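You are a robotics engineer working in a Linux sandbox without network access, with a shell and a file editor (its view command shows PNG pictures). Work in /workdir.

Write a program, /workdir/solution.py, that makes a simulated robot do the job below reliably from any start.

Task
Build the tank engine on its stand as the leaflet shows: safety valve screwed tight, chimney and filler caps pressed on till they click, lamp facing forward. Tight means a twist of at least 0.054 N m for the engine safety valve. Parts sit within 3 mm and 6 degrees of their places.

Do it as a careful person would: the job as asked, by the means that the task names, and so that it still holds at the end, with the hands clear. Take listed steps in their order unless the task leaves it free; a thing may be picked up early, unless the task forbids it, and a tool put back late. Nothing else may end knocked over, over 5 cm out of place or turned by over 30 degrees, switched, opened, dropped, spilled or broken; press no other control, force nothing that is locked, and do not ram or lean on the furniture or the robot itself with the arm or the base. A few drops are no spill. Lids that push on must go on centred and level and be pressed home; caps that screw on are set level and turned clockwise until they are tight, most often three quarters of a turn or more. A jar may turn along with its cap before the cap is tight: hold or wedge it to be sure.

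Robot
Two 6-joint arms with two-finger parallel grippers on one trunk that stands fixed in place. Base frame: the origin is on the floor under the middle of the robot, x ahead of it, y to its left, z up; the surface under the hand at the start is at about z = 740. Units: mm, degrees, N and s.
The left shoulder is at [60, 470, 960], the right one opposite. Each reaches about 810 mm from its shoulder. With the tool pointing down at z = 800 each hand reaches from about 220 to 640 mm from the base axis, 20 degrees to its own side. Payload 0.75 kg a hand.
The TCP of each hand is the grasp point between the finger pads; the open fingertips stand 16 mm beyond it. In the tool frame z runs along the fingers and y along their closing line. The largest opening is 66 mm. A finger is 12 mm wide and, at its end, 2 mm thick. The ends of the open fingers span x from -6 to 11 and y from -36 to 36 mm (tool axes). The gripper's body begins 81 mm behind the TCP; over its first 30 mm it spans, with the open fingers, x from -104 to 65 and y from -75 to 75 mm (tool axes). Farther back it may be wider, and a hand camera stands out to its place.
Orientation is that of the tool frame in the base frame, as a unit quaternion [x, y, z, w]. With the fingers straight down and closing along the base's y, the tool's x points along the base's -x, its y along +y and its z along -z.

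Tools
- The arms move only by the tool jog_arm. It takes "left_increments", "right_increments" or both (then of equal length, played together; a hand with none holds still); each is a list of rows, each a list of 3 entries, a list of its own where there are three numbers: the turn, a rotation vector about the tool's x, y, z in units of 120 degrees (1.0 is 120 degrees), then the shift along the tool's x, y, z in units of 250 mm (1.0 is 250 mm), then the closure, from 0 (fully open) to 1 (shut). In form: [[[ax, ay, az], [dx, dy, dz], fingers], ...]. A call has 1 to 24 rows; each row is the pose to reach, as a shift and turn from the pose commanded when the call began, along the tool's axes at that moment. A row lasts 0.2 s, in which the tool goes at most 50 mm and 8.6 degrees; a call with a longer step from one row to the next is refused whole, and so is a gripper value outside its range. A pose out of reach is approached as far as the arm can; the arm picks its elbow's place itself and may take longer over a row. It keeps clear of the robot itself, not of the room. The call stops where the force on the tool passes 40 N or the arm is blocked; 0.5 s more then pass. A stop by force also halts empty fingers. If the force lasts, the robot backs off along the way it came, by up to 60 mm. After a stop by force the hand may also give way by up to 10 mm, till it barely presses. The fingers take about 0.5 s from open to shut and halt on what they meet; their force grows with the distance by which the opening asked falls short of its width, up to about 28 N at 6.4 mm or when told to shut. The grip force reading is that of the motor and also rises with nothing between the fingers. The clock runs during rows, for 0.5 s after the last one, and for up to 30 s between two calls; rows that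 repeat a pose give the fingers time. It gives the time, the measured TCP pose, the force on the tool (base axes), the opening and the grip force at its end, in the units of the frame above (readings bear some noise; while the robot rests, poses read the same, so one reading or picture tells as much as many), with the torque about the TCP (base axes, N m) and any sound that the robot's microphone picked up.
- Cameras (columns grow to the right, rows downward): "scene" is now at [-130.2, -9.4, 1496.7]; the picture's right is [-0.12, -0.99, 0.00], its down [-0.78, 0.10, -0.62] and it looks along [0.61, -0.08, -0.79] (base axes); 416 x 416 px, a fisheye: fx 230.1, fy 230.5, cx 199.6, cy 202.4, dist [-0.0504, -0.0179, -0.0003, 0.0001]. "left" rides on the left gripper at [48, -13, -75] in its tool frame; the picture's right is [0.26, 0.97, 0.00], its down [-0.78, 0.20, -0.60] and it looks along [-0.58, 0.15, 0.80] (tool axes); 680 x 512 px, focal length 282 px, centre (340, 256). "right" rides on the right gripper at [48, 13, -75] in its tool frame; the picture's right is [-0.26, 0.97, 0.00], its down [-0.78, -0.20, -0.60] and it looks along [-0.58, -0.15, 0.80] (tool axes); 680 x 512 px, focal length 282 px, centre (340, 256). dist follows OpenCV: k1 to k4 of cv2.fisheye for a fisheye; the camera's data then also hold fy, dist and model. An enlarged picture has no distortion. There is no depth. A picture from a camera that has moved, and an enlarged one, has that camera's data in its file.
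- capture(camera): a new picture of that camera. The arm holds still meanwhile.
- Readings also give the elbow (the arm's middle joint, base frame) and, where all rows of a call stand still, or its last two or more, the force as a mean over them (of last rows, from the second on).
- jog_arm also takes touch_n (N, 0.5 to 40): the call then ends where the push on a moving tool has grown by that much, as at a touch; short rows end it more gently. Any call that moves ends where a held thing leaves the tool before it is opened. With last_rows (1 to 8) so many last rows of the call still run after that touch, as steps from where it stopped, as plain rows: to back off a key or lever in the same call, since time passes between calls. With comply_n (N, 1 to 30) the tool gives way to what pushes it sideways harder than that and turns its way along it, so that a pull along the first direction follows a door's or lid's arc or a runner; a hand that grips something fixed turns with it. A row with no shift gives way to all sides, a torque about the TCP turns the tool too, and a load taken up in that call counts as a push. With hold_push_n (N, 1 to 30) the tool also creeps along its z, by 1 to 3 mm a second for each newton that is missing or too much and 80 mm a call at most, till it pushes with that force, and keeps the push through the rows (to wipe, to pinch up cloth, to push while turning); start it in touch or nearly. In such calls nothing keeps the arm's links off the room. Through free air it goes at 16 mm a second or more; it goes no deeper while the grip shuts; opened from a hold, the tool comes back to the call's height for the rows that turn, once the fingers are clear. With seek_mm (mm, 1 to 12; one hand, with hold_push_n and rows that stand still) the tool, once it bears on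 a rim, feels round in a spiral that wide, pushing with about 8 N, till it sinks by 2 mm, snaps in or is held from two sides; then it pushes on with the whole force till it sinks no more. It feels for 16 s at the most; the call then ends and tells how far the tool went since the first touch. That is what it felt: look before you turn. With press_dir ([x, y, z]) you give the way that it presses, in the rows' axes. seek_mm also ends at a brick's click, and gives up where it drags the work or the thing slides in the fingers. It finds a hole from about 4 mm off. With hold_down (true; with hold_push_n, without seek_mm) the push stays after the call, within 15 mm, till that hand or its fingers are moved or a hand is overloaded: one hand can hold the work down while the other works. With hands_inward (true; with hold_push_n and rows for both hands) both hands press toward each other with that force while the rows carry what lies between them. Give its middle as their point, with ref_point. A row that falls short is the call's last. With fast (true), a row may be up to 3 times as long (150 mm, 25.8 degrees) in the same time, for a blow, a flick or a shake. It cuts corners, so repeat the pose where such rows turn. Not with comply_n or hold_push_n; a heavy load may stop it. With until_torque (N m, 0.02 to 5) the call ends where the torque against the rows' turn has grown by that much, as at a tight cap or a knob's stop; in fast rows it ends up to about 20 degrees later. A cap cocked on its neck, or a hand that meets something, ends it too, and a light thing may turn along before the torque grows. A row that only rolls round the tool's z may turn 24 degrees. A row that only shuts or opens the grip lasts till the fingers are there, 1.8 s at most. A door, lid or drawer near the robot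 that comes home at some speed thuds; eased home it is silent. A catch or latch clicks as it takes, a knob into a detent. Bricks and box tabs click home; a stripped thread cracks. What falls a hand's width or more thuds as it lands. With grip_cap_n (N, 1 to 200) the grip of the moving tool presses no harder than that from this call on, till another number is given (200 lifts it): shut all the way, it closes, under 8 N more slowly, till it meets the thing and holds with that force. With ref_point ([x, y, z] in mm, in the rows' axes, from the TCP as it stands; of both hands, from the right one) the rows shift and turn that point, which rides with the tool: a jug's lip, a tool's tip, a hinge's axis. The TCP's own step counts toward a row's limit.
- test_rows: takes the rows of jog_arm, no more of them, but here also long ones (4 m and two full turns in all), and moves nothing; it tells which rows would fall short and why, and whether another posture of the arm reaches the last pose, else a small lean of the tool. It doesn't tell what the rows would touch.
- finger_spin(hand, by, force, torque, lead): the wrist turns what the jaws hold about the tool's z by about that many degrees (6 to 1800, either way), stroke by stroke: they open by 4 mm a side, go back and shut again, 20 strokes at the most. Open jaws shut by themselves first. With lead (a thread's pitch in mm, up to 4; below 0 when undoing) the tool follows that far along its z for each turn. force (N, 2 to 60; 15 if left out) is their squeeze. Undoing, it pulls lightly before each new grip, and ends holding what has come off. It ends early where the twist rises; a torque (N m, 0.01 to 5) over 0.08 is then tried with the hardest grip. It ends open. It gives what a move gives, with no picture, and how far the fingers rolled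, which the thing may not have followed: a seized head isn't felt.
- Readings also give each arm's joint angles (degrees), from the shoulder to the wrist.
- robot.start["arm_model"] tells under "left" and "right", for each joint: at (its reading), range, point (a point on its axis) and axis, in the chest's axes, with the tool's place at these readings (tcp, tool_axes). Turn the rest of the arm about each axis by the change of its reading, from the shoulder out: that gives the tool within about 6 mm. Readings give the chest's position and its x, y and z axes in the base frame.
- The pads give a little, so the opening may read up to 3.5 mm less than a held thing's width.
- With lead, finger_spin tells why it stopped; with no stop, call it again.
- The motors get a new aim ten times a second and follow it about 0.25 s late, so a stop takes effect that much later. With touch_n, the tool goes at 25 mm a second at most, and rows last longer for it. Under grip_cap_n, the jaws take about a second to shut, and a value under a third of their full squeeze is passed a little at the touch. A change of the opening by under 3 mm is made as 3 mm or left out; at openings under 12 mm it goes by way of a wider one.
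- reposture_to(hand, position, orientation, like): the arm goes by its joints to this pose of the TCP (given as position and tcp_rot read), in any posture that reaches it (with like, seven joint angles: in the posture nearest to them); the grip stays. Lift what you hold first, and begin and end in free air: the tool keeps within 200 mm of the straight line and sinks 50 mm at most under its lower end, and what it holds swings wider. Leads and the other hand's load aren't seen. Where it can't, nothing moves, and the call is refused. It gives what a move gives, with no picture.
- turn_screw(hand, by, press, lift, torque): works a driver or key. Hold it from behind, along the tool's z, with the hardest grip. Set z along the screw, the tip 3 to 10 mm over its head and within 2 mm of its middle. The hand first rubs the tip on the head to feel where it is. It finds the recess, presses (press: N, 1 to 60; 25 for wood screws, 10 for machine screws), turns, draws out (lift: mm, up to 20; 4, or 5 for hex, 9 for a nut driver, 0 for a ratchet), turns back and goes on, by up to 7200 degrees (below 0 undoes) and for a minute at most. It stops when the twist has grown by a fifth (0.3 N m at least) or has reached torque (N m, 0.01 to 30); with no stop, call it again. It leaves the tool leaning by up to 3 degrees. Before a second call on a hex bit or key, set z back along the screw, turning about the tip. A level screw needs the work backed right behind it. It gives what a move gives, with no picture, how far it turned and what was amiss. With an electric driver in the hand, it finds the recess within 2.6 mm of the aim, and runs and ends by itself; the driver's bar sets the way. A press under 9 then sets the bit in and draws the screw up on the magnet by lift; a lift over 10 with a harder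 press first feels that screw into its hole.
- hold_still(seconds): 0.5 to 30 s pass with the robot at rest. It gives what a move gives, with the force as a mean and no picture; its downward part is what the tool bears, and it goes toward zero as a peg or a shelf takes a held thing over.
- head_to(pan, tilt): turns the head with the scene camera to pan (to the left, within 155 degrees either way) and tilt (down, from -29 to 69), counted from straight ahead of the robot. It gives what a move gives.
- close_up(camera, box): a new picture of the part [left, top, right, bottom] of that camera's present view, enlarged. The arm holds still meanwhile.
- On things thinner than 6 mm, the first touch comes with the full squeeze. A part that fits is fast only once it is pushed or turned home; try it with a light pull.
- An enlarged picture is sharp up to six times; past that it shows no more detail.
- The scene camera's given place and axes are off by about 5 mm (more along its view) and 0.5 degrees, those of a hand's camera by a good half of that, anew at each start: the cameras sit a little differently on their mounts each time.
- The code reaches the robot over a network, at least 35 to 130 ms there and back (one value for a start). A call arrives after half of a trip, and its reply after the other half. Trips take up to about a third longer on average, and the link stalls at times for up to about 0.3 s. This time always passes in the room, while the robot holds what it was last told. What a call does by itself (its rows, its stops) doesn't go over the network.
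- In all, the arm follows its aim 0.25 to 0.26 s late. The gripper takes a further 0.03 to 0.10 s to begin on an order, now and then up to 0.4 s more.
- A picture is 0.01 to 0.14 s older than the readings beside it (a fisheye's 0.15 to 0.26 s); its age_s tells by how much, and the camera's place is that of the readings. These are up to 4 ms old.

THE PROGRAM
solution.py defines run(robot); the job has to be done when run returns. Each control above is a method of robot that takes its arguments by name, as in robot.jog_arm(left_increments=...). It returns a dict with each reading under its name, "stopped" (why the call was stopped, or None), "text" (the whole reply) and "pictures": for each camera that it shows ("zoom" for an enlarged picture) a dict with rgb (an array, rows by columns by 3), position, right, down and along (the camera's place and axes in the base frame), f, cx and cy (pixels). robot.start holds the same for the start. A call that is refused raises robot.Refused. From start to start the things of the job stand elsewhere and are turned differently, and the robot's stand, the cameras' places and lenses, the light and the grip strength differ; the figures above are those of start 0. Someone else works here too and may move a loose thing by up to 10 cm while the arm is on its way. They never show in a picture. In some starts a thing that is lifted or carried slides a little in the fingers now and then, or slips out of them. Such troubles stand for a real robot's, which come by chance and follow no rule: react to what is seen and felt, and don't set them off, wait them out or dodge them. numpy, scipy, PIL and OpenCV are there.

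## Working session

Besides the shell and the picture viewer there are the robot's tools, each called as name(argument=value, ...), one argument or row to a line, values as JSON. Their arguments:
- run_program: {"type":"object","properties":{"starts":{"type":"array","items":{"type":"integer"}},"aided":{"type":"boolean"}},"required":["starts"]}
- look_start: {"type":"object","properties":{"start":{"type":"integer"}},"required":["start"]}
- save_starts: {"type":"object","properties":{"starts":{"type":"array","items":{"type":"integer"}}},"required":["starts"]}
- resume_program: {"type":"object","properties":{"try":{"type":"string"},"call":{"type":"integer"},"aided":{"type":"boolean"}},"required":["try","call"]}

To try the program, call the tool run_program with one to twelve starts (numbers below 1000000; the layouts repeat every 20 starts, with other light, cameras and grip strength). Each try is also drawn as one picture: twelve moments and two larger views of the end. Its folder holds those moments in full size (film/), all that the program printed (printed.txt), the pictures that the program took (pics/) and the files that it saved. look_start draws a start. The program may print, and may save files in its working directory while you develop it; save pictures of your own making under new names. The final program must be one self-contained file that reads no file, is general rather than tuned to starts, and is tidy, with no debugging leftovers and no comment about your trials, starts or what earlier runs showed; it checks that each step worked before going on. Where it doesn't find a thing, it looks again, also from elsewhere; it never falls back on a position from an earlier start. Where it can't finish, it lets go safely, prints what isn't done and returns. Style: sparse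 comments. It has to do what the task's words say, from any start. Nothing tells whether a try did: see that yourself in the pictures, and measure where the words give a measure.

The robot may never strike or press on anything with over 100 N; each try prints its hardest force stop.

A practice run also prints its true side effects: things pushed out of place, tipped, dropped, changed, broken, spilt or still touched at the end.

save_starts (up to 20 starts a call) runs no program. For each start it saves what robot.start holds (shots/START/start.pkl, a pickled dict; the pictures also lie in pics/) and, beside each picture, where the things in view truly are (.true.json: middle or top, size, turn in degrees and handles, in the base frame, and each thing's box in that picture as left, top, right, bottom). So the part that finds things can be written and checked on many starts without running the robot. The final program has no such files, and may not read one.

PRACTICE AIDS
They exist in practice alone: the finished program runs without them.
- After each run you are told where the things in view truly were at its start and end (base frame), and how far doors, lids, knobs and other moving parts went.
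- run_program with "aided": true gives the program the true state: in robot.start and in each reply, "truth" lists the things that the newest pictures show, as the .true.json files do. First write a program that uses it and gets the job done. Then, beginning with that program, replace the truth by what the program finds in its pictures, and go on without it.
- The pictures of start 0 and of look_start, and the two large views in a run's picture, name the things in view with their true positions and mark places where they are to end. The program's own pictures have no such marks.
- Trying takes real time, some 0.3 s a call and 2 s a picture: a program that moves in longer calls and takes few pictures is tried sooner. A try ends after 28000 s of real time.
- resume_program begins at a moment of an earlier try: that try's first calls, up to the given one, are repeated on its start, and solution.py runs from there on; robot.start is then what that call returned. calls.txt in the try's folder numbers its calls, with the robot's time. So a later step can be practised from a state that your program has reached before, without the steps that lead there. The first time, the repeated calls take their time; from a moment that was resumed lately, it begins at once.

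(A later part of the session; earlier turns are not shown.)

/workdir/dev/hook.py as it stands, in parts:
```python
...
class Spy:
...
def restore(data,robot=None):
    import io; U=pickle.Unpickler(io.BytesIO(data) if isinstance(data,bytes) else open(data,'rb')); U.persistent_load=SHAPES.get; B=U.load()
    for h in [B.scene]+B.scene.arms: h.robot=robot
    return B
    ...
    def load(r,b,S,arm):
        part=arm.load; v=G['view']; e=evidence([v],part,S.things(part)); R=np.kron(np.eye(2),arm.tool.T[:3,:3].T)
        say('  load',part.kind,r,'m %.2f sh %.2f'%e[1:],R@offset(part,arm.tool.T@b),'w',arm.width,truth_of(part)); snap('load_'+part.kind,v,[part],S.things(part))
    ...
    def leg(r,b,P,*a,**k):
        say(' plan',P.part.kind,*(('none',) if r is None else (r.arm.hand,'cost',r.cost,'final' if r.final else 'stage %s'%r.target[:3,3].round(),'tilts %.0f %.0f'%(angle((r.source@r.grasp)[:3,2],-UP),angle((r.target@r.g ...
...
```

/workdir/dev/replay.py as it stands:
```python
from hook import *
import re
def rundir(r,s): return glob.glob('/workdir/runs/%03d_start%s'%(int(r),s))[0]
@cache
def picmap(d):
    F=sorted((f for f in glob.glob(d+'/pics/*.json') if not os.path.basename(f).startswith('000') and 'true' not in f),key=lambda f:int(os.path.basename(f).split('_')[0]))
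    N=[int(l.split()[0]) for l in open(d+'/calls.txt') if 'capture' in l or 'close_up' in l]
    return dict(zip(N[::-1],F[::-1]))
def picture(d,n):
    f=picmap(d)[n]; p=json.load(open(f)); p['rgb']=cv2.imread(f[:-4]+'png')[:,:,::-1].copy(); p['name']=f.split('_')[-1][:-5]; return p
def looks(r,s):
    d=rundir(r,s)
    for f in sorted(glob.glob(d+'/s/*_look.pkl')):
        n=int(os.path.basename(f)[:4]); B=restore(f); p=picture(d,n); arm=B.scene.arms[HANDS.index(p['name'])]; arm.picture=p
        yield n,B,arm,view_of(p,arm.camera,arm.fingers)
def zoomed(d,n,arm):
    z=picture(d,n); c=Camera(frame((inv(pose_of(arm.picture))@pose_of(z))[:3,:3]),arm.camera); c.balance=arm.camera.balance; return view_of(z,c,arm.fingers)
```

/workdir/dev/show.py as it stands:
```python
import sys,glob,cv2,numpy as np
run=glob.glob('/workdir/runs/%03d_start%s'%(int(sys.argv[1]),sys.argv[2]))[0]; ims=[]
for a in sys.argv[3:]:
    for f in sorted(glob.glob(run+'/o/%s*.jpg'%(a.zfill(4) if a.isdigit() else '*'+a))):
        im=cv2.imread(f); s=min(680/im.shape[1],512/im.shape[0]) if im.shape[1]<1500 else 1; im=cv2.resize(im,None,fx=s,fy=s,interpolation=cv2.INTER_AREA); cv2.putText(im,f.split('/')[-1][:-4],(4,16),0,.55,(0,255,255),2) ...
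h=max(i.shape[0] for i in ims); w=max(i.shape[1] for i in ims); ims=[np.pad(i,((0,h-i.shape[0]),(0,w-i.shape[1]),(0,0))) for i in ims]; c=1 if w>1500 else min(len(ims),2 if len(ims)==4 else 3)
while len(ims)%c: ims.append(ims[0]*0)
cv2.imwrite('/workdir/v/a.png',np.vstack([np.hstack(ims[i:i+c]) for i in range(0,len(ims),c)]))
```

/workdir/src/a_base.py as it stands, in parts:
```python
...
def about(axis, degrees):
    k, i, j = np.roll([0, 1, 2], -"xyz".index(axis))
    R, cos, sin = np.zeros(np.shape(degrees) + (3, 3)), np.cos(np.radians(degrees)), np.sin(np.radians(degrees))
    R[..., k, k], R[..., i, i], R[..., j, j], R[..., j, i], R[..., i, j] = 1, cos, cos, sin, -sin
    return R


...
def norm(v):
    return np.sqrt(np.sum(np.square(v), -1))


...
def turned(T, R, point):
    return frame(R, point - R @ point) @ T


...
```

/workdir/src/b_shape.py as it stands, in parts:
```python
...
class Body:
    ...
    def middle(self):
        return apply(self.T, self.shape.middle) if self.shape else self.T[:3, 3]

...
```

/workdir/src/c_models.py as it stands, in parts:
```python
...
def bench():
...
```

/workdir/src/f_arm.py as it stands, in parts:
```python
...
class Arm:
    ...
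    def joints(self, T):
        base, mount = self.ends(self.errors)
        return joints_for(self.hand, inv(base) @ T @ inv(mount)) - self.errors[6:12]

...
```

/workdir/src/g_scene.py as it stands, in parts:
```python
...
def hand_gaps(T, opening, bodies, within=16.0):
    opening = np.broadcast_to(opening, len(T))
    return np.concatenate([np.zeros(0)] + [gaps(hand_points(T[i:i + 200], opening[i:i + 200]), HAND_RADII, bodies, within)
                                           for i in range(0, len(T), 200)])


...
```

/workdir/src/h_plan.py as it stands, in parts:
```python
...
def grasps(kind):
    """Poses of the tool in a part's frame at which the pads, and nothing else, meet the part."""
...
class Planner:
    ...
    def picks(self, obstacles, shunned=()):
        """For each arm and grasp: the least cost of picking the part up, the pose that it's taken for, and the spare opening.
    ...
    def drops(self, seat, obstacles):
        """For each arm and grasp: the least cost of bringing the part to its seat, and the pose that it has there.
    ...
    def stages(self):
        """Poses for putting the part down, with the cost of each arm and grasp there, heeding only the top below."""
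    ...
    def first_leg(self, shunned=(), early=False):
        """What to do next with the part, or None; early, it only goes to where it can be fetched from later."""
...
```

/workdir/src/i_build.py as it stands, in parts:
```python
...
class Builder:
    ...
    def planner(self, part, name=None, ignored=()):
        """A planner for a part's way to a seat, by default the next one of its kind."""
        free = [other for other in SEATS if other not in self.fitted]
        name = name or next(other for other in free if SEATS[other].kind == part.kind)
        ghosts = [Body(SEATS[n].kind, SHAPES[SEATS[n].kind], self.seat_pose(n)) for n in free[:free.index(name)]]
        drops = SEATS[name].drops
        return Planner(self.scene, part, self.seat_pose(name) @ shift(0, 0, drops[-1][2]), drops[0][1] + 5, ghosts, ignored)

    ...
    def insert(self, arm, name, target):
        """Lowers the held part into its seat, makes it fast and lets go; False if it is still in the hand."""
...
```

```bash
cd /workdir; cat > dev/why.py <<'E'
import sys; sys.path.insert(0,'/workdir/dev')
from replay import *
def state_at(r,s,n):
    F=sorted(glob.glob(rundir(r,s)+'/s/*.pkl')); return restore([f for f in F if int(os.path.basename(f)[:4])<=n][-1])
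def why(B,kind,name=None):
    S=B.scene
    for part in [p for p in S.loose if p.kind==kind]:
        P=B.planner(part,name); print(kind,'at',part.middle.round(),'z axis',part.T[:3,2].round(2),'x axis',part.T[:3,0].round(2),'bench',S.bench.T[:3,3].round(),'near',[(o.kind,round(norm(o.middle-part.middle))) for o in S.loose if o is not part and norm(o.middle-part.middle)<130])
        for tag,obs in (('all',P.obstacles),('no loose',[b for b in P.obstacles if b not in S.loose]),('floors',S.floors)):
            c,poses,sp=P.picks(obs); k,g=np.unravel_index(c.argmin(),c.shape); T=poses[k,g]@P.grasps.tool[g]
            print(' picks',tag,np.isfinite(c).sum(1),'min %.1f'%c.min(),'z',T[:3,2].round(2),'q',S.arms[k].joints(T).round(),'w',P.grasps.width[g])
        c,_=P.drops(P.seat,P.obstacles+P.ghosts); print(' drops',np.isfinite(c).sum(1),c.min(1).round(1)); leg=P.first_leg(); print(' leg',leg and (leg.cost,leg.final,leg.target[:3,3].round(),leg.target[:3,2].round(1)))
if __name__=='__main__':
    for a in sys.argv[1:]:
        r,s,n,kind=a.split(':'); print('==',a); why(state_at(r,s,int(n)),kind)
E
python3 dev/why.py 29:0:117:lamp 29:14:374:smokebox 29:17:605:valve 29:13:1003:cap 29:5:623:cap 29:1:172:wheelset; tail -22 runs/029_start1/trace.txt | cut -c1-200
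```

```text
== 29:0:117:lamp
lamp at [ 628. -177.  755.] z axis [ 0.06 -1.    0.  ] x axis [ 0.86  0.05 -0.51] bench [ 539. -182.  748.] near []
 picks all [ 0 31] min 3.4 z [ 0.37  0.02 -0.93] q [  32.   59.   53.  -16.   52. -146.] w 25
 picks no loose [ 0 33] min 3.4 z [ 0.37  0.02 -0.93] q [  32.   59.   53.  -16.   52. -146.] w 25
 picks floors [ 0 33] min 3.4 z [ 0.37  0.02 -0.93] q [  32.   59.   53.  -16.   52. -146.] w 25
 drops [ 94 244] [1.3 0.5]
 leg (np.float64(16.907927756281918), False, array([ 458., -355.,  755.]), array([-1. ,  0.1,  0.2]))
== 29:14:374:smokebox
smokebox at [676. -41. 776.] z axis [-0. -0.  1.] x axis [-1.   -0.03 -0.  ] bench [ 539. -181.  748.] near []
 picks all [0 0] min inf z [-0. -0.  1.] q [ -40.  105.   12. -177.  117.   41.] w 48.0
 picks no loose [0 0] min inf z [-0. -0.  1.] q [ -40.  105.   12. -177.  117.   41.] w 48.0
 picks floors [0 0] min inf z [-0. -0.  1.] q [ -40.  105.   12. -177.  117.   41.] w 48.0
 drops [ 29 314] [3.3 0.3]
 leg None
== 29:17:605:valve
valve at [675.  85. 747.] z axis [ 0.99  0.12 -0.  ] x axis [-0.04  0.39  0.92] bench [536. -78. 748.] near []
 picks all [0 0] min inf z [ 0.99  0.12 -0.  ] q [-48.  99.  12. 111.  56.  44.] w 16.0
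 picks no loose [0 0] min inf z [ 0.99  0.12 -0.  ] q [-48.  99.  12. 111.  56.  44.] w 16.0
 picks floors [0 0] min inf z [ 0.99  0.12 -0.  ] q [-48.  99.  12. 111.  56.  44.] w 16.0
 drops [ 8 80] [9.7 0.7]
 leg None
== 29:13:1003:cap
cap at [607. -11. 748.] z axis [ 0.   -0.01  1.  ] x axis [-0.61 -0.79 -0.  ] bench [471.  71. 750.] near []
 picks all [0 0] min inf z [ 0.   -0.01  1.  ] q [-40. 109.  11. 179. 121.  93.] w 15.0
 picks no loose [0 0] min inf z [ 0.   -0.01  1.  ] q [-40. 109.  11. 179. 121.  93.] w 15.0
 picks floors [ 0 23] min 4.7 z [ 0.43  0.56 -0.71] q [ 36.  68.  46.  28.  25. 144.] w 15.0
 drops [276 207] [0.4 1.1]
 leg None
== 29:5:623:cap
cap at [625.  31. 747.] z axis [ 0. -0.  1.] x axis [ 0.66 -0.75 -0.  ] bench [479.  72. 749.] near [('chimney', 81)]
 picks all [0 0] min inf z [ 0. -0.  1.] q [ -38.  109.   12. -178.  120.  167.] w 15.0
 picks no loose [0 0] min inf z [ 0. -0.  1.] q [ -38.  109.   12. -178.  120.  167.] w 15.0
 picks floors [15  0] min 5.2 z [ 0.47 -0.53 -0.71] q [-36.  67.  46. -22.  25.  29.] w 15.0
 drops [276 207] [0.4 1.1]
 leg None
== 29:1:172:wheelset
wheelset at [327. 319. 766.] z axis [-0.14  0.17  0.98] x axis [0.76 0.65 0.  ] bench [528. -80. 749.] near []
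 picks all [10  0] min 0.3 z [-0.12 -0.05 -0.99] q [-28.  21. 125.  -4.  41.  32.] w 7
 picks no loose [10  0] min 0.3 z [-0.12 -0.05 -0.99] q [-28.  21. 125.  -4.  41.  32.] w 7
 picks floors [10  0] min 0.3 z [-0.12 -0.05 -0.99] q [-28.  21. 125.  -4.  41.  32.] w 7
 drops [ 0 10] [inf 0.2]
 leg None
163 269s     follow wheelset [1.4, 0.3, -1.8] q3 41 F 11
164 271s     follow wheelset [1.4, -0.6, 1.7] q3 42 F 4
165 272s     follow wheelset [0.2, 1.4, -1.9] q3 41 F 6
166 274s     follow wheelset [-0.1, -0.1, -0.2] q3 42 F 4
166 274s    settle [[0.1, 0.2, 0.2], [0.1, 0.2, 0.3]] calls 4
168 276s     creep [-0.4, 0.6, -0.2] [0.0, -0.1, 0.1] F 5
169 277s     grip 22.10 w 22.10 f 0.00 [-1.1, -0.5, -1.2]
170 279s     follow None [0.5, 0.8, -3.2] q3 51 F 18
172 279s SEATED front wheelset m 0.79 [0.6, -0.3, 0.1] [-0.3, -0.3, 0.1] hd -90 views 1 truth-me [1.2, -0.6, -0.5] t26 y90.0 cpu 62 wall 485
172 279s FITTED front wheelset
172 279s  plan wheelset none 0.2s
172 279s >>> rear wheelset: there is no way to bring the rear wheelset to its place
173 282s     follow None [-0.7, 1.2, -7.4] q3 104 F 6
175 282s BUG ^^^^^^^^^^^^^^^^^^^^^^^^^^^^^^^^^^^^^^^^^^^^^^^
    return _wrapreduction(a, np.minimum, 'min', axis, None, out,
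                          keepdims=keepdims, initial=initial, where=where)
    return ufunc.reduce(obj, axis, dtype, out, **passkwargs)
           ~~~~~~~~~~~~^^^^^^^^^^^^^^^^^^^^^^^^^^^^^^^^^^^^^
ValueError: zero-size array to reduction operation minimum which has no identity
```

```bash
cd /workdir; cat > /tmp/w2.py <<'E'
import sys; sys.path.insert(0,'/workdir/dev')
from why import *
for a in sys.argv[1:]:
    r,s,n,kind=a.split(':'); B=state_at(r,s,int(n)); S=B.scene; part=[p for p in S.loose if p.kind==kind][0]; P=B.planner(part); print('==',a,[arm.errors[:12].round(1) for arm in S.arms])
    rows=[]
    for tw in (0,12,-12,24,-24,36,-36,48,-48):
        T=((turned(part.T,about('z',tw),part.middle)@P.twins)[None]@P.grasps.tool[:,None]); g=np.indices(T.shape[:2])[0].ravel(); T=T.reshape(-1,4,4); k=T[:,2,2]<-.2; T,g=T[k],g[k]
        for arm in S.arms:
            q=arm.joints(T); room=np.minimum(q-Q_LOW,Q_HIGH-q); sc=(room/[1,.3,1,1,1,1]).min(1); i=np.argsort(-sc)[:40]; gap=hand_gaps(T[i],np.minimum(P.grasps.width[g[i]]+11,66),P.obstacles)
            rows+=[(sc[j],tw,arm.hand,q[j].round(1),T[j,:3,2].round(2),P.grasps.width[g[j]],gp) for j,gp in zip(i,gap) if gp>-1.2][:2]
    for r in sorted(rows,key=lambda r:-r[0])[:8]: print('%.1f'%r[0],*r[1:6],'gap %.1f'%r[6])
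E
python3 /tmp/w2.py 29:14:374:smokebox 29:17:605:valve; grep -n "exam smokebox" runs/029_start14/trace.txt | head -3 | cut -c1-200; python3 - <<'E'
import json,glob
for s in (14,17):
    t=json.load(open(glob.glob('/workdir/shots/%d/pics/*scene.true.json'%s)[0])); t=t['things'] if isinstance(t,dict) else t
    print([(x['name'],x['centre']) for x in t if x['centre'][0]>600])
E
```

```text
== 29:14:374:smokebox [array([ 2.4, -0.1, -1.6, -0. ,  0.3,  0.4,  0.5, -0.3, -0.4, -2.5, -0.9,  0.4]), array([ 1.7, -1.7, -0.5, -0.2,  0.4,  0.1,  0.2, -0.4,  0.1, -0.7, -2.2, -2.8])]
-17.7 -36 right [34.7 74.3 11.1 -0.2 89.2 12.1] [ 0.12  0.06 -0.99] 9.6 gap 16.0
-17.7 -36 right [34.2 74.3 11.1  1.8 89.3 -3.4] [ 0.1   0.08 -0.99] 9.6 gap 16.0
-17.7 -24 right [34.4 74.3 11.1  1.4 89.2 -0.3] [ 0.11  0.08 -0.99] 9.6 gap 16.0
-17.7 -24 right [34.9 74.3 11.1 -0.6 89.3 15.2] [ 0.12  0.05 -0.99] 9.6 gap 16.0
-17.7 -12 right [34.5 74.3 11.1  1.  89.2  2.8] [ 0.11  0.08 -0.99] 9.6 gap 16.0
-17.7 0 right [34.6 74.3 11.1  0.6 89.1  6. ] [ 0.11  0.07 -0.99] 9.6 gap 16.0
-17.7 -12 right [35.  74.3 11.1 -1.  89.3 18.3] [ 0.13  0.04 -0.99] 9.6 gap 16.0
-17.7 0 right [34.1 74.3 11.1  2.6 89.4 -9.5] [ 0.09  0.1  -0.99] 9.6 gap 16.0
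== 29:17:605:valve [array([ 5.7,  9.7, -0.9, -0.2,  0.1,  0.8,  1. ,  0. , -0.4, -6.6, -0.6, -1. ]), array([ 9.6,  2.5, -0.1,  0. , -0.3, -0.4, -0.5,  0.1,  0.5,  1.7,  1.1, -2.4])]
2.7 48 left [-34.   68.2  45.    0.7  22.6   8.4] [ 0.58 -0.41 -0.7 ] 30.6 gap 1.0
-0.1 -48 left [ -34.5   69.    44.3    5.4   22.4 -166.8] [ 0.59 -0.4  -0.7 ] 16.0 gap 0.3
-1.3 -36 left [-35.7  69.4  43.2  15.6  23.9 169.2] [ 0.61 -0.34 -0.71] 16.0 gap 1.5
-33.2 -12 right [ 43.2  79.   10.7  -1.7  89.1 139.8] [-0.01 -0.01 -1.  ] 30.6 gap -0.6
-33.2 36 right [43.1 79.  10.7 -1.9 88.9 91.7] [ 0.   -0.01 -1.  ] 30.6 gap 2.9
-33.2 0 right [ 43.1  79.   10.7  -1.8  89.  127.7] [-0.   -0.01 -1.  ] 30.6 gap -1.0
-33.2 36 right [ 43.6  79.   10.7  -1.9  89.3 -87.8] [ 0.   -0.01 -1.  ] 30.6 gap 0.2
-33.2 48 right [ 43.6  79.   10.7  -2.   89.2 -99.8] [ 0.   -0.01 -1.  ] 30.6 gap -0.9
35:48 71s   exam smokebox True m 0.75 sh 1.00 [-0.3, -0.3, -0.0, 0.0, 0.3, -0.8] up 1.00 riv [30] truth-me [-7.9, 1.6, 0.3] t0 y2.0
41:53 77s   exam smokebox True m 0.74 sh 1.00 [-0.5, -0.0, 0.8, 0.4, -0.0, -0.1] up 1.00 riv [] truth-me [-7.4, 1.6, -0.5] t0 y2.0
361:377 542s   exam smokebox True m 0.78 sh 1.00 [5.0, 1.2, 0.0, 0.6, -0.5, -179.6] up 1.00 riv [1] truth-me [-12.4, 0.4, -0.5] t0 y2.0
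[('smokebox', [669.0, -39.0, 775.0]), ('engine boiler', [630.0, 185.0, 779.0]), ('gas tank', [699.0, -517.0, 764.0]), ('engine chimney', [660.0, -159.0, 750.0])]
[('smokebox', [720.0, 189.0, 775.0]), ('engine boiler', [607.0, 306.0, 779.0]), ('engine cab', [757.0, -358.0, 782.0]), ('head lamp', [613.0, -440.0, 761.0]), ('engine safety valve', [669.0, 84.0, 748.0])]
```

```bash
cd /workdir; cat > /tmp/w3.py <<'E'
import sys; sys.path.insert(0,'/workdir/dev')
from why import *
B=state_at(29,1,172); S=B.scene; part=[p for p in S.loose if p.kind=='wheelset'][0]; P=B.planner(part); st=list(P.stages()); print(len(st),len(P.twins),len(P.grasps.tool))
for pose,c in st[:12]: print(pose[:3,3].round(),c.min(1))
print(np.round([(inv(P.twins[0])@t)[:3,:3].ravel() for t in P.twins[:6]],2))
for g in P.grasps.tool: print(g[:3,2].round(2),g[:3,1].round(2),g[:3,3].round(1))
E
python3 /tmp/w3.py; grep -n "def symmetries" -A14 src/e_search.py; cat dev/plan.py; grep -n "\.min(" src/d_vision.py src/e_search.py | cut -c1-200; head -c 1500 runs/029_start1/printed.txt; grep -B14 "zero-size" runs/029_start1/trace.txt | cut -c1-160 | head -30
```

```text
110 96 10
[562. 260. 770.] [0.2 inf]
[554. 228. 770.] [0.2 inf]
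[ 435. -264.  770.] [inf 0.5]
[ 435. -260.  770.] [inf 0.5]
[ 539. -268.  770.] [inf 0.5]
[418. 341. 761.] [0.2 inf]
[562. 252. 770.] [0.2 inf]
[ 443. -372.  770.] [inf 0.7]
[ 551. -268.  770.] [ inf 0.72]
[ 435. -252.  770.] [inf 0.6]
[418. 349. 761.] [0.2 inf]
[558. 232. 770.] [0.2 inf]
[[ 1.    0.    0.    0.    1.    0.    0.    0.    1.  ]
 [ 0.99  0.    0.13  0.    1.    0.   -0.13  0.    0.99]
 [ 0.97  0.    0.26  0.    1.    0.   -0.26  0.    0.97]
 [ 0.92  0.    0.38  0.    1.    0.   -0.38  0.    0.92]
 [ 0.87  0.    0.5   0.    1.    0.   -0.5   0.    0.87]
 [ 0.79  0.    0.61  0.    1.    0.   -0.61  0.    0.79]]
[ 0.   -0.26 -0.97] [1. 0. 0.] [ 0.   0.3 11.8]
[ 0.   -0.13 -0.99] [1. 0. 0.] [ 0.  -1.3 11.8]
[ 0.  0. -1.] [1. 0. 0.] [ 0.  -2.8 11.5]
[ 0.    0.13 -0.99] [1. 0. 0.] [ 0.  -4.3 11. ]
[ 0.    0.26 -0.97] [1. 0. 0.] [ 0.  -5.7 10.4]
[ 0.   -0.26 -0.97] [-1. -0. -0.] [ 0.   5.7 10.4]
[ 0.   -0.13 -0.99] [-1. -0. -0.] [ 0.   4.3 11. ]
[ 0.  0. -1.] [-1. -0. -0.] [ 0.   2.8 11.5]
[ 0.    0.13 -0.99] [-1. -0. -0.] [ 0.   1.3 11.8]
[ 0.    0.26 -0.97] [-1. -0. -0.] [ 0.  -0.3 11.8]
177:def symmetries(kind, steps):
178-    spins = np.arange(steps) * 360 / steps
179-    if kind == "wheelset":
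180-        return frame(np.vstack([about("y", spins), HALF_TURN @ about("y", spins)]))
181-    return frame(about("z", spins if kind in ROUND else [0, 180] if kind in TWO_WAY else [0]))
182-
183-
184-def look_alikes(body):
185-    """Other turns of a part about its middle that have nearly the same outline."""
186-    turns = [about("x", 180)] if body.kind == "lamp" else [HALF_TURN, about("x", 180), about("y", 180)]
187-    if body.kind in ("smokebox", "boiler", "toolbox"):
188-        turns += [about("z" if body.kind == "smokebox" else "x", a) for a in (90, 270)]
189-    poses = [body.T]
190-    others = [body.T @ turned(np.eye(4), R, body.shape.middle) for R in turns]
191-    for T in others + [turned(body.T, swing(body.T[:3, 2], UP), body.middle)]:
import sys; sys.path.insert(0,'/workdir/dev')
from reg import *
from i_build import *
class Fake: pass
def mkbuilder(s):
    r=Fake(); r.start=pickle.load(open(f'/workdir/shots/{s}/start.pkl','rb')); Bd=Builder(r); S=Bd.scene
    R=pickle.load(open(f'/workdir/dev/reg/{s}.pkl','rb')); B=[Body(k,SHAPES[k],T) for k,T in R['B']]
    S.bench=B[0]; S.table=Body('table',SHAPES['table'],S.bench.T); S.floors=[S.table]+[Body(k,SHAPES[k],S.bench.T) for k in('board','fixtures')]
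    S.leaflet=Body('leaflet',SHAPES['leaflet'],S.bench.T@frame(about('z',-90),[0,-210,-9])); S.loose=B[1:]
    for b in S.loose: b.T=shift(0,0,-np.clip(gap_below(b,[S.bench,S.table]),-5,5))@b.T; b.sights=[UP]*3
    Bd.fitted['stand']=S.bench
    return Bd
def mkscene(s): return mkbuilder(s).scene
def desc(leg): return '%s%.0f/%.0f/%.0f'%(leg.arm.hand[0].upper(),leg.cost,angle((leg.source@leg.grasp)[:3,2],-UP),angle((leg.target@leg.grasp)[:3,2],-UP))
class Stop(Exception): pass
def simulate(B,verbose=7):
    S=B.scene; msg=[]
    def take(part,leg,force=0): B.got=(part,leg); raise Stop
    B.take=take
    for name,early in [(n,True) for n in list(SEATS)[:2:-1]]+[(n,False) for n in SEATS]:
        kind=SEATS[name].kind; m=[]; cost=0
        for n in range(6):
            parts=[p for p in S.loose if p.kind==kind and (not early or B.shut_in(p,name))]
            if not parts: break
            try: B.fetch(parts,name,early)
            except Stop: part,leg=B.got
            except Setback: m.append('FAIL'); leg=None; part=parts[0]; cost=99; break
            part.T=leg.target; m.append((part.kind+'>' if part.kind!=kind else '')+desc(leg)); cost=max(cost,leg.cost)
            if leg.final: break
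        if not early:
            if not parts: part=Body(kind,SHAPES[kind],np.eye(4)); S.loose.append(part)
            part.T=B.seat_pose(name); B.adopt(part,name)
        if len(m)>1 or cost>verbose or m and early: msg.append(('[%s:%s]' if early else '%s:%s')%(name.replace(' ','')[:9],','.join(m)))
    return ' '.join(msg)
if __name__=='__main__':
  t0=time.process_time(); print({k:len(grasps(k).tool) for k in KIT},time.process_time()-t0)
  for s in map(int,sys.argv[1:]):
    B=mkbuilder(s); t0=time.process_time(); m=simulate(B,10)
    print(s,B.scene.bench.T[:2,3].round(),'%.0fs'%(time.process_time()-t0),m,flush=True)
    import resource; print('  MB',resource.getrusage(0).ru_maxrss//1024) if os.environ.get('MEM') else 0
src/e_search.py:37:        if angle(np.array(downs), down).min() > 9:
src/e_search.py:40:    return turns, -(turns[:, 2] @ (hull_corners(shape) - shape.middle).T).min(1)
src/e_search.py:76:        (left, top), (right, bottom) = np.clip([uv.min(0) - 2, uv.max(0) + 3], 0, self.depth.shape[::-1]).astype(int)
src/e_search.py:149:    return min(ground.shape.depth(apply(inv(ground.T) @ body.T, points), 60).min() for ground in grounds)
src/e_search.py:201:    feet = points[np.min([other.shape.depth(apply(inv(other.T), points), 4) for other in near], 0) < 2, :2]
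src/e_search.py:203:    overhang = -(feet @ about("z", np.arange(0, 360, 15))[:, :2, 0].T).max(0).min() if len(feet) else 10
e array to reduction operation minimum which has no identity

During handling of the above exception, another exception occurred:

Traceback (most recent call last):
  File "/workdir/dev/dv.py", line 53, in run
    try: f(robot)
         ~^^^^^^^
  File "solution.py", line 5, in run
    B=G['B']=Builder(install(robot)); LOG.append(G['spy'].texts); B.build()
                                                                  ~~~~~~~^^
  File "/workdir/src/i_build.py", line 401, in build
    self.bring(name)
    ~~~~~~~~~~^^^^^^
  File "/workdir/src/i_build.py", line 372, in bring
    if self.advance(name, early):
       ~~~~~~~~~~~~^^^^^^^^^^^^^
  File "/workdir/dev/hook.py", line 87, in advance
    except Exception: say('BUG',traceback.format_exc()[-700:]); raise RuntimeError('bug')
                                                                ^^^^^^^^^^^^^^^^^^^^^^^^^
RuntimeError: bug

169 277s     grip 22.10 w 22.10 f 0.00 [-1.1, -0.5, -1.2]
170 279s     follow None [0.5, 0.8, -3.2] q3 51 F 18
172 279s SEATED front wheelset m 0.79 [0.6, -0.3, 0.1] [-0.3, -0.3, 0.1] hd -90 views 1 truth-me [1.2, -0.6, -0.5] t26 y90.0 cpu 62 wall 485
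172 279s FITTED front wheelset
172 279s  plan wheelset none 0.2s
172 279s >>> rear wheelset: there is no way to bring the rear wheelset to its place
173 282s     follow None [-0.7, 1.2, -7.4] q3 104 F 6
175 282s BUG ^^^^^^^^^^^^^^^^^^^^^^^^^^^^^^^^^^^^^^^^^^^^^^^
    return _wrapreduction(a, np.minimum, 'min', axis, None, out,
                          keepdims=keepdims, initial=initial, where=where)
    return ufunc.reduce(obj, axis, dtype, out, **passkwargs)
           ~~~~~~~~~~~~^^^^^^^^^^^^^^^^^^^^^^^^^^^^^^^^^^^^^
ValueError: zero-size array to reduction operation minimum which has no identity
```

```bash
cd /workdir; sed -n 1,327p src/e_search.py | sed -n '20,327p'
```

```text
    return shape.corners[ConvexHull(shape.corners).vertices]


@cache
def centre_of_mass(shape):
    points = shape.low + (shape.high - shape.low) * RANDOM.random((20000, 3))
    return points[shape.depth(points, 1) < 0].mean(0)


@cache
def rests(shape):
    """Turns in which a shape can lie on a level top, and the height of its middle then."""
    hull = ConvexHull(shape.corners)
    normals, drop = hull.equations[:, :3], -hull.equations[:, :3] @ centre_of_mass(shape) - hull.equations[:, 3]
    feet = centre_of_mass(shape) + normals * drop[:, None]
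    downs = [-UP]
    for down in normals[(feet @ normals.T + hull.equations[:, 3]).max(1) < 0.05]:
        if angle(np.array(downs), down).min() > 9:
            downs.append(down)
    turns = np.array([swing(down, -UP) for down in downs])
    return turns, -(turns[:, 2] @ (hull_corners(shape) - shape.middle).T).min(1)


@cache
def faces_in_sight(shape, count=64):
    """From each of the SIGHTS, an even choice of the points that show, with area vectors and paints."""
    points, normals, piece, area = shape.skin(900)
    order = np.argsort(shape.paints[piece], kind="stable")
    found = []
    for sight in SIGHTS:
        i = order[normals[order] @ sight > 0.1]
        i = i[shape.cast(sight * 2e3, points[i])[0] > 0.9995]
        sums = np.cumsum(normals[i] @ sight)
        i = i[np.searchsorted(sums, (np.arange(count) + 0.5) / count * sums[-1])]
        vectors = normals[i] / (normals[i] @ sight)[:, None] * sums[-1] * area / count
        found.append((points[i] - shape.middle - 0.3 * normals[i], vectors, shape.paints[piece[i]]))
    points, vectors, paints = zip(*found)
    return np.float32(points), np.float32(vectors), np.array(paints)


class Canvas:
    """A view as a raster that tells how deep the known things lie and how well they explain its colours."""

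    def __init__(self, view, bodies, step):
        self.view, self.step = view, step
        width, height = (view.size / step).astype(int)
        self.uv = (np.stack(np.meshgrid(np.arange(width), np.arange(height)), -1).astype(np.float32) + 0.5) * step
        self.shades = shade(view.colours(self.uv, step * 0.8))
        self.depth = np.full((height, width), 1e4, np.float32)
        self.known = np.full((height, width), 0.7, np.float32)
        for body in (*bodies, *view.screens):
            self.add(body)

    def add(self, body):
        view = self.view
        uv = view.project(apply(body.T, hull_corners(body.shape))) / self.step
        (left, top), (right, bottom) = np.clip([uv.min(0) - 2, uv.max(0) + 3], 0, self.depth.shape[::-1]).astype(int)
        for row in range(top, bottom if right > left else top, 64):
            band = np.s_[row:min(row + 64, bottom), left:right]
            rays = view.rays(self.uv[band])
            hit, paint = (x.reshape(rays.shape[:2]) for x in first_hit(view.eye, view.eye + rays.reshape(-1, 3), [body]))
            nearer = hit < self.depth[band]
            least = 1 if body in view.screens else 0.6 * (body.kind in KIT)
            known = np.maximum(PAINT_TABLE[paint, self.shades[band]], least) * nearer
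            self.depth[band] = np.minimum(self.depth[band], hit)
            rim = cv2.dilate(known.astype(np.float32), np.ones((3, 3), np.uint8))
            self.known[band] = np.where(nearer, known, np.maximum(self.known[band], rim))

    def score(self, shape, R, middles):
        """For many poses of a shape: the area that it newly explains, less the area that it gets wrong."""
        T = self.view.camera.T
        sights = np.einsum("nji,nj->ni", R, unit(T[:3, 3] - middles))
        points, vectors, paints = (x[np.argmax(sights @ SIGHTS.T, 1)] for x in faces_in_sight(shape))
        c = points @ np.float32(np.swapaxes(R, 1, 2) @ T[:3, :3]) + np.float32((middles - T[:3, 3]) @ T[:3, :3])[:, None]
        u, v = ((c[..., k] / c[..., 2] * (self.view.f / self.step) + self.view.centre[k] / self.step).astype(int)
                for k in range(2))
        height, width = self.depth.shape
        cell = np.clip(v, 0, height - 1) * width + np.clip(u, 0, width - 1)
        shown = (u >= 0) & (u < width) & (v >= 0) & (v < height) & (self.depth.ravel()[cell] > norm(c) - 12)
        gain = PAINT_TABLE[paints, self.shades.ravel()[cell]] - self.known.ravel()[cell] - 0.15
        return np.sum(np.where(shown, gain, -0.05) * np.maximum(vectors @ np.float32(sights)[..., None], 0)[..., 0], 1)

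    def seeds(self, shape, level, allowed, count):
        """Places at a level where most of a shape's colours are unexplained."""
        view = self.view
        share = np.bincount(faces_in_sight(shape)[2].ravel()) / faces_in_sight(shape)[2].size
        gain = np.maximum(PAINT_TABLE[np.flatnonzero(share > 0.08)].max(0)[self.shades] - self.known, 0) ** 2
        size = max(shape.radius * view.f / self.step / np.median(self.depth[self.depth < 1e4]), 3)
        gain = cv2.blur(cv2.blur(gain, (int(size), int(size))), (int(size), int(size)))
        peaks = np.argwhere((gain == cv2.dilate(gain, np.ones((int(size),) * 2, np.uint8))) & (gain > 0.01))
        peaks = peaks[np.argsort(-gain[tuple(peaks.T)])]
        rays = view.rays(self.uv[tuple(peaks.T)])
        places = view.eye + rays * ((level - view.eye[2]) / np.minimum(rays[:, 2], -1e-3))[:, None]
        return places[allowed(places)][:count]

    def poses_near(self, shape, seed, level, count=3000):
        """The best poses, in different turns, of a shape that lies near the ray through a seed."""
        turns, heights = rests(shape)
        k = RANDOM.integers(len(turns), size=count) * (RANDOM.random(count) < 0.65)
        R = about("z", RANDOM.uniform(0, 360, count)) @ turns[k]
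        R[::10] = Rotation.random(len(R[::10]), random_state=RANDOM).as_matrix()
        ray = unit(seed - self.view.eye)
        middles = seed + ray * ((level + heights[k] - seed[2]) / ray[2])[:, None]
        middles[:, :2] += RANDOM.normal(0, 0.22 * shape.radius, (count, 2))
        best = self.distinct(R, self.score(shape, R, middles), 24, 25)
        R, middles = R[best], middles[best]
        for spread in (1, 0.7, 0.5, 0.35, 0.2):
            noise = RANDOM.normal(0, spread, (len(R), 40, 6)) * (np.arange(40) > 0)[:, None]
            R = rot(noise[..., :3] * [6, 6, 16]) @ R[:, None]
            middles = middles[:, None] + noise[..., 3:] * np.array([0.13, 0.13, 0]) * shape.radius
            scores = self.score(shape, R.reshape(-1, 3, 3), middles.reshape(-1, 3)).reshape(len(R), -1)
            best = np.arange(len(R)), scores.argmax(1)
            R, middles, scores = R[best], middles[best], scores[best]
        return [(scores[i], frame(R[i], middles[i] - R[i] @ shape.middle)) for i in np.argsort(-scores)]

    @staticmethod
    def distinct(R, scores, count, apart):
        order, chosen = np.argsort(-scores)[:600], []
        while len(order) and len(chosen) < count:
            chosen.append(order[0])
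            order = order[np.sum(R[order] * R[order[0]], (1, 2)) < 1 + 2 * np.cos(np.radians(apart))]
        return chosen


def gap_below(body, grounds):
    """How far a body stands off what it could lie on; an upright valve's stub may be in a hole."""
    points = np.vstack([body.shape.skin(1500)[0], hull_corners(body.shape)])
    if body.kind == "valve" and body.T[2, 2] > 0.9:
        points = points[points[:, 2] > -0.2]
    return min(ground.shape.depth(apply(inv(ground.T) @ body.T, points), 60).min() for ground in grounds)


def set_down(body, eye, grounds):
    """Slides a body along the line of sight till it touches the ground."""
    ray = unit(body.middle - eye)
    for _ in range(4):
        body.T = shift(ray * np.clip(gap_below(body, grounds) / -ray[2], -25, 25)) @ body.T


def alike(kind, A, B, distance, turn):
    """Whether two poses of a part are near each other, but for its symmetry."""
    middle = SHAPES[kind].middle
    return norm(apply(A, middle) - apply(B, middle)) < distance and norm(misturn(kind, A, B)) < turn


def misturn(kind, A, B):
    """The least turn from pose A to one that looks like B."""
    return rotvec(nearest_twin(kind, B, A)[:3, :3] @ A[:3, :3].T)


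def nearest_twin(kind, T, near):
    """Of the poses of a part that its symmetry makes the same as T, the one most like near."""
    twins = T @ symmetries(kind, 360)
    return twins[np.argmax(np.sum(twins[:, :3, :3] * near[:3, :3], (1, 2)))]


@cache
def symmetries(kind, steps):
    spins = np.arange(steps) * 360 / steps
    if kind == "wheelset":
        return frame(np.vstack([about("y", spins), HALF_TURN @ about("y", spins)]))
    return frame(about("z", spins if kind in ROUND else [0, 180] if kind in TWO_WAY else [0]))


def look_alikes(body):
    """Other turns of a part about its middle that have nearly the same outline."""
    turns = [about("x", 180)] if body.kind == "lamp" else [HALF_TURN, about("x", 180), about("y", 180)]
    if body.kind in ("smokebox", "boiler", "toolbox"):
        turns += [about("z" if body.kind == "smokebox" else "x", a) for a in (90, 270)]
    poses = [body.T]
    others = [body.T @ turned(np.eye(4), R, body.shape.middle) for R in turns]
    for T in others + [turned(body.T, swing(body.T[:3, 2], UP), body.middle)]:
        if not any(alike(body.kind, T, other, 5, 10) for other in poses):
            poses.append(T)
    return poses[1:]


def likelihood(body, others):
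    """A share to add to the evidence for a pose: less where it would fall over or is upside down, more where it is upright."""
    points = apply(body.T, np.vstack([body.shape.skin(1500)[0], hull_corners(body.shape)]))
    near = [other for other in others if norm(other.middle - body.middle) < other.shape.radius + body.shape.radius]
    feet = points[np.min([other.shape.depth(apply(inv(other.T), points), 4) for other in near], 0) < 2, :2]
    feet -= apply(body.T, centre_of_mass(body.shape))[:2]
    overhang = -(feet @ about("z", np.arange(0, 360, 15))[:, :2, 0].T).max(0).min() if len(feet) else 10
    upright = np.trunc(body.T[2, 2] / 0.99) * (body.kind != "wheelset")
    return 0.1 * upright - np.clip(0.03 * (overhang - 1), 0, 0.25)


def spin(views, body, others, span, step):
    """Turns a part about its own axis to where it matches best."""
    angles = np.arange(-span, span + 1, step)
    poses = body.T @ frame(about("z", angles))
    totals = np.array([evidence(views, body.at(T), others).total for T in poses])
    totals -= np.minimum(np.abs(angles) / 8, 5) + 20 * (poses[:, 2, 0] < -0.6) * (body.carrier is None)
    near = np.abs(angles - angles[totals.argmax()]) < min(1.5 * step, 8)
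    body.T = body.T @ frame(about("z", np.average(angles[near], weights=np.exp((totals[near] - totals.max()) / 2))))


def polish(view, body, others, grounds):
    """Fits a part to a view, lying flat on any grounds if it nearly does; returns the evidence for it, and the part."""
    for reaches in ((0.07 * body.shape.radius + 2.5, 2.5), (2, 1.2)):
        ups = rests(body.shape)[0][:, 2] @ body.T[:3, :3].T
        up = ups[np.argmax(ups[:, 2])]
        flat = bool(grounds) and angle(up, UP) < (12 if reaches[0] > 2 else 3)
        if flat:
            body.T = turned(body.T, swing(up, UP), body.middle)
        if grounds:
            set_down(body, view.eye, grounds)
        across = swing(UP, unit(body.middle - view.eye))
        fit([view], [body], {body: block_diag(leeway([4, 4, 1], 1, across)[:3, :3], np.diag([9, 9, 64]) * (1 if flat else 3))},
            others, reaches, 120)
        if body.kind == "lamp":
            spin([view], body, others, *((180, 20) if reaches[0] > 2 else (16, 4)))
    found = evidence([view], body, others)
    return found._replace(total=found.total + min(abs(found.total), 150) * likelihood(body, others)), body


def ranked(found):
    """The distinct ones of some finds, the likeliest first."""
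    best = []
    for proof, body in sorted(found, key=lambda f: -f[0].total):
        if not any(alike(body.kind, body.T, other.T, 5, 15) for _, other in best):
            best.append((proof, body))
    return best


def search(canvas, kind, others, grounds, level, allowed, seeds=5):
    """The likeliest poses in a picture of a part that lies near a level, each with the evidence for it."""
    shape = SHAPES[kind]
    poses = [pose for seed in canvas.seeds(shape, level + 0.4 * min(shape.high - shape.low), allowed, seeds)
             for pose in canvas.poses_near(shape, seed, level)]
    poses.sort(key=lambda pose: -pose[0])
    tried, found = [], []
    for score, T in poses:
        crowded = sum(norm(T[:3, 3] - t[:3, 3]) < 2 * shape.radius for t in tried) > 4
        if len(tried) < 9 and score > 0.4 * max(poses[0][0], 0) and not crowded and not any(alike(kind, T, t, 10, 25) for t in tried):
            tried.append(T)
            found.append(polish(canvas.view, Body(kind, shape, T), others, grounds))
    if found:
        found += [polish(canvas.view, Body(kind, shape, T), others, grounds) for T in look_alikes(ranked(found)[0][1])]
    return ranked(found)


def mosaic(tiles, camera, f, low, high):
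    """Enlarged pictures of one camera, joined on the part of its image plane from low to high."""
    size = np.ceil((high - low) * f).astype(int)
    rgb, best = np.empty((size[1], size[0], 3), np.uint8), np.zeros(size[::-1], np.uint8)
    rgb[:] = TABLE_RGB
    whole = View(rgb, f, -low * f, camera)
    for tile in tiles:
        corners = np.array([(0, 0), (1, 0), (1, 1), (0, 1)]) * tile.size
        H = cv2.getPerspectiveTransform(np.float32(corners - 0.5), np.float32(whole.project(whole.eye + tile.rays(corners)) - 0.5))
        inside = np.minimum.outer(*[np.minimum(np.arange(n), np.arange(n)[::-1]) for n in tile.size[::-1]])
        inside = cv2.warpPerspective(np.uint8(np.minimum(inside, 255)), H, size)
        better = inside > np.maximum(best, 1)
        rgb[better], best[better] = cv2.warpPerspective(tile.levels[0], H, size, flags=cv2.INTER_CUBIC)[better], inside[better]
    return whole


def find_bench(view, level):
    """The board with its stand; the camera's colours and its tilt are set by them."""
    camera = view.camera
    grid = np.stack(np.meshgrid(np.arange(150, 950, 4.0), np.arange(-800, 800, 4.0), level, indexing="ij"), -1)[:, :, 0]
    uv = view.project(grid)
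    rgb = view.colours(uv, 4)
    tones = tone(rgb)
    wood = view.holds(uv) & (np.abs(tones[..., 1] - 0.24) < 0.2) & (np.abs(tones[..., 2] - 0.58) < 0.25) & (tones[..., 0] > 4.6)
    if wood.sum() < 500:
        return None
    camera.balance *= TABLE_RGB / np.median(rgb[wood], 0)
    shades = shade(view.colours(uv, 4))
    board, slate = (np.float32(PAINT_TABLE[paint][shades] * view.holds(uv)) for paint in (BOARD, SLATE))
    points, normals, piece, _ = SHAPES["bench"].skin(3000)
    points, piece = points[normals[:, 2] > 0.9], piece[normals[:, 2] > 0.9]
    found = []
    for yaw in (*range(75, 106, 3), *range(255, 286, 3)):
        cells = np.round((points @ about("z", yaw).T)[:, :2] / 4).astype(int) + 110
        total = 0
        for chance, paint, weight in ((board, BOARD, 1), (slate, SLATE, 3)):
            kernel = np.zeros((221, 221), np.float32)
            np.add.at(kernel, tuple(cells[SHAPES["bench"].paints[piece] == paint].T), weight)
            total = total + cv2.filter2D(chance, -1, kernel, borderType=cv2.BORDER_CONSTANT)
        found.append((total.max(), frame(about("z", yaw), grid.reshape(-1, 3)[total.argmax()])))
    bench = Body("bench", SHAPES["bench"], max(found, key=lambda f: f[0])[1])
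    fit([view], [bench], {bench: leeway([20, 20, 0.01], [0.01, 0.01, 3])}, reaches=(25, 12), count=400)
    fit([view], [bench], {bench: leeway([20, 20, 2], [0.01, 0.01, 1]), camera: leeway(5, 0.5)},
        reaches=(8, 4, 2, 1, 1), count=900)
    balance_by_board(view, bench, [])
    return bench if evidence([view], bench, []).match > 0.5 else None


def balance_by_board(view, bench, others):
    points, _, piece, _ = bench.shape.skin(3000)
    points = apply(bench.T, points[(piece == 0) & (points[:, 2] > -0.1)])
    uv = view.project(points)
    uv = uv[view.holds(uv) & in_sight(view.eye, points, [bench, *others, *view.screens])]
    if len(uv) > 30:
        view.camera.balance *= BOARD_RGB / np.median(view.colours(uv[:, None], 3)[:, 0], 0)


def find_leaflet(canvas, bench):
    shape, count = SHAPES["leaflet"], 6000
    T = bench.T @ frame(about("z", RANDOM.normal(-90, 10, count)), RANDOM.normal([0, -210, -9], [60, 40, 0], (count, 3)))
    best = np.argsort(-canvas.score(shape, T[:, :3, :3], T[:, :3, :3] @ shape.middle + T[:, :3, 3]))[:6]
    found = [Body("leaflet", shape, pose) for pose in T[best]]
    for leaflet in found:
        fit([canvas.view], [leaflet], {leaflet: leeway([20, 20, 0.01], [0.01, 0.01, 5])}, reaches=(30, 15, 6, 3))
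    return max(found, key=lambda leaflet: evidence([canvas.view], leaflet, [bench]).total)
```

```bash
cd /workdir; cat > /tmp/w3.py <<'E'
import sys; sys.path.insert(0,'/workdir/dev')
from why import *
B=state_at(29,1,172); S=B.scene; part=[p for p in S.loose if p.kind=='wheelset'][0]; P=B.planner(part); st=list(P.stages())
print(sorted({tuple(pose[:2,3].round(-1).tolist())+tuple(np.isfinite(c.min(1)).tolist()) for pose,c in st})); print([(p.kind,p.middle.round().tolist()) for p in S.loose])
E
python3 /tmp/w3.py; python3 dev/show.py 29 1 173 175
```

```text
[(420.0, 340.0, True, False), (420.0, 350.0, True, False), (420.0, 360.0, True, False), (430.0, -390.0, False, True), (430.0, -260.0, False, True), (440.0, -370.0, False, True), (440.0, -260.0, False, True), (440.0, -250.0, False, True), (450.0, -370.0, False, True), (450.0, -260.0, False, True), (460.0, -260.0, False, True), (540.0, -280.0, False, True), (540.0, -270.0, False, True), (550.0, -270.0, False, True), (550.0, 230.0, True, False), (550.0, 240.0, True, False), (560.0, -280.0, False, True), (560.0, -270.0, False, True), (560.0, 220.0, True, False), (560.0, 230.0, True, False), (560.0, 240.0, True, False), (560.0, 250.0, True, False), (560.0, 260.0, True, False)]
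[('chassis', [398.0, -78.0, 771.0]), ('cab', [771.0, -396.0, 783.0]), ('boiler', [483.0, 107.0, 789.0]), ('tank', [459.0, 195.0, 767.0]), ('tank', [386.0, 159.0, 767.0]), ('roof', [384.0, -466.0, 762.0]), ('smokebox', [678.0, 194.0, 777.0]), ('bunker', [371.0, -278.0, 771.0]), ('gas tank', [559.0, -384.0, 776.0]), ('wheelset', [327.0, 319.0, 766.0]), ('chimney', [622.0, -334.0, 760.0]), ('steam dome', [510.0, -330.0, 763.0]), ('toolbox', [373.0, -361.0, 758.0]), ('sand dome', [473.0, -417.0, 761.0]), ('valve', [654.0, 124.0, 748.0]), ('lamp', [744.0, -99.0, 754.0]), ('cap', [434.0, -320.0, 756.0]), ('cap', [603.0, -298.0, 756.0])]Traceback (most recent call last):
  File "/workdir/dev/show.py", line 6, in <module>
    h=max(i.shape[0] for i in ims); w=max(i.shape[1] for i in ims); ims=[np.pad(i,((0,h-i.shape[0]),(0,w-i.shape[1]),(0,0))) for i in ims]; c=1 if w>1500 else min(len(ims),2 if len(ims)==4 else 3)
ValueError: max() iterable argument is empty
```

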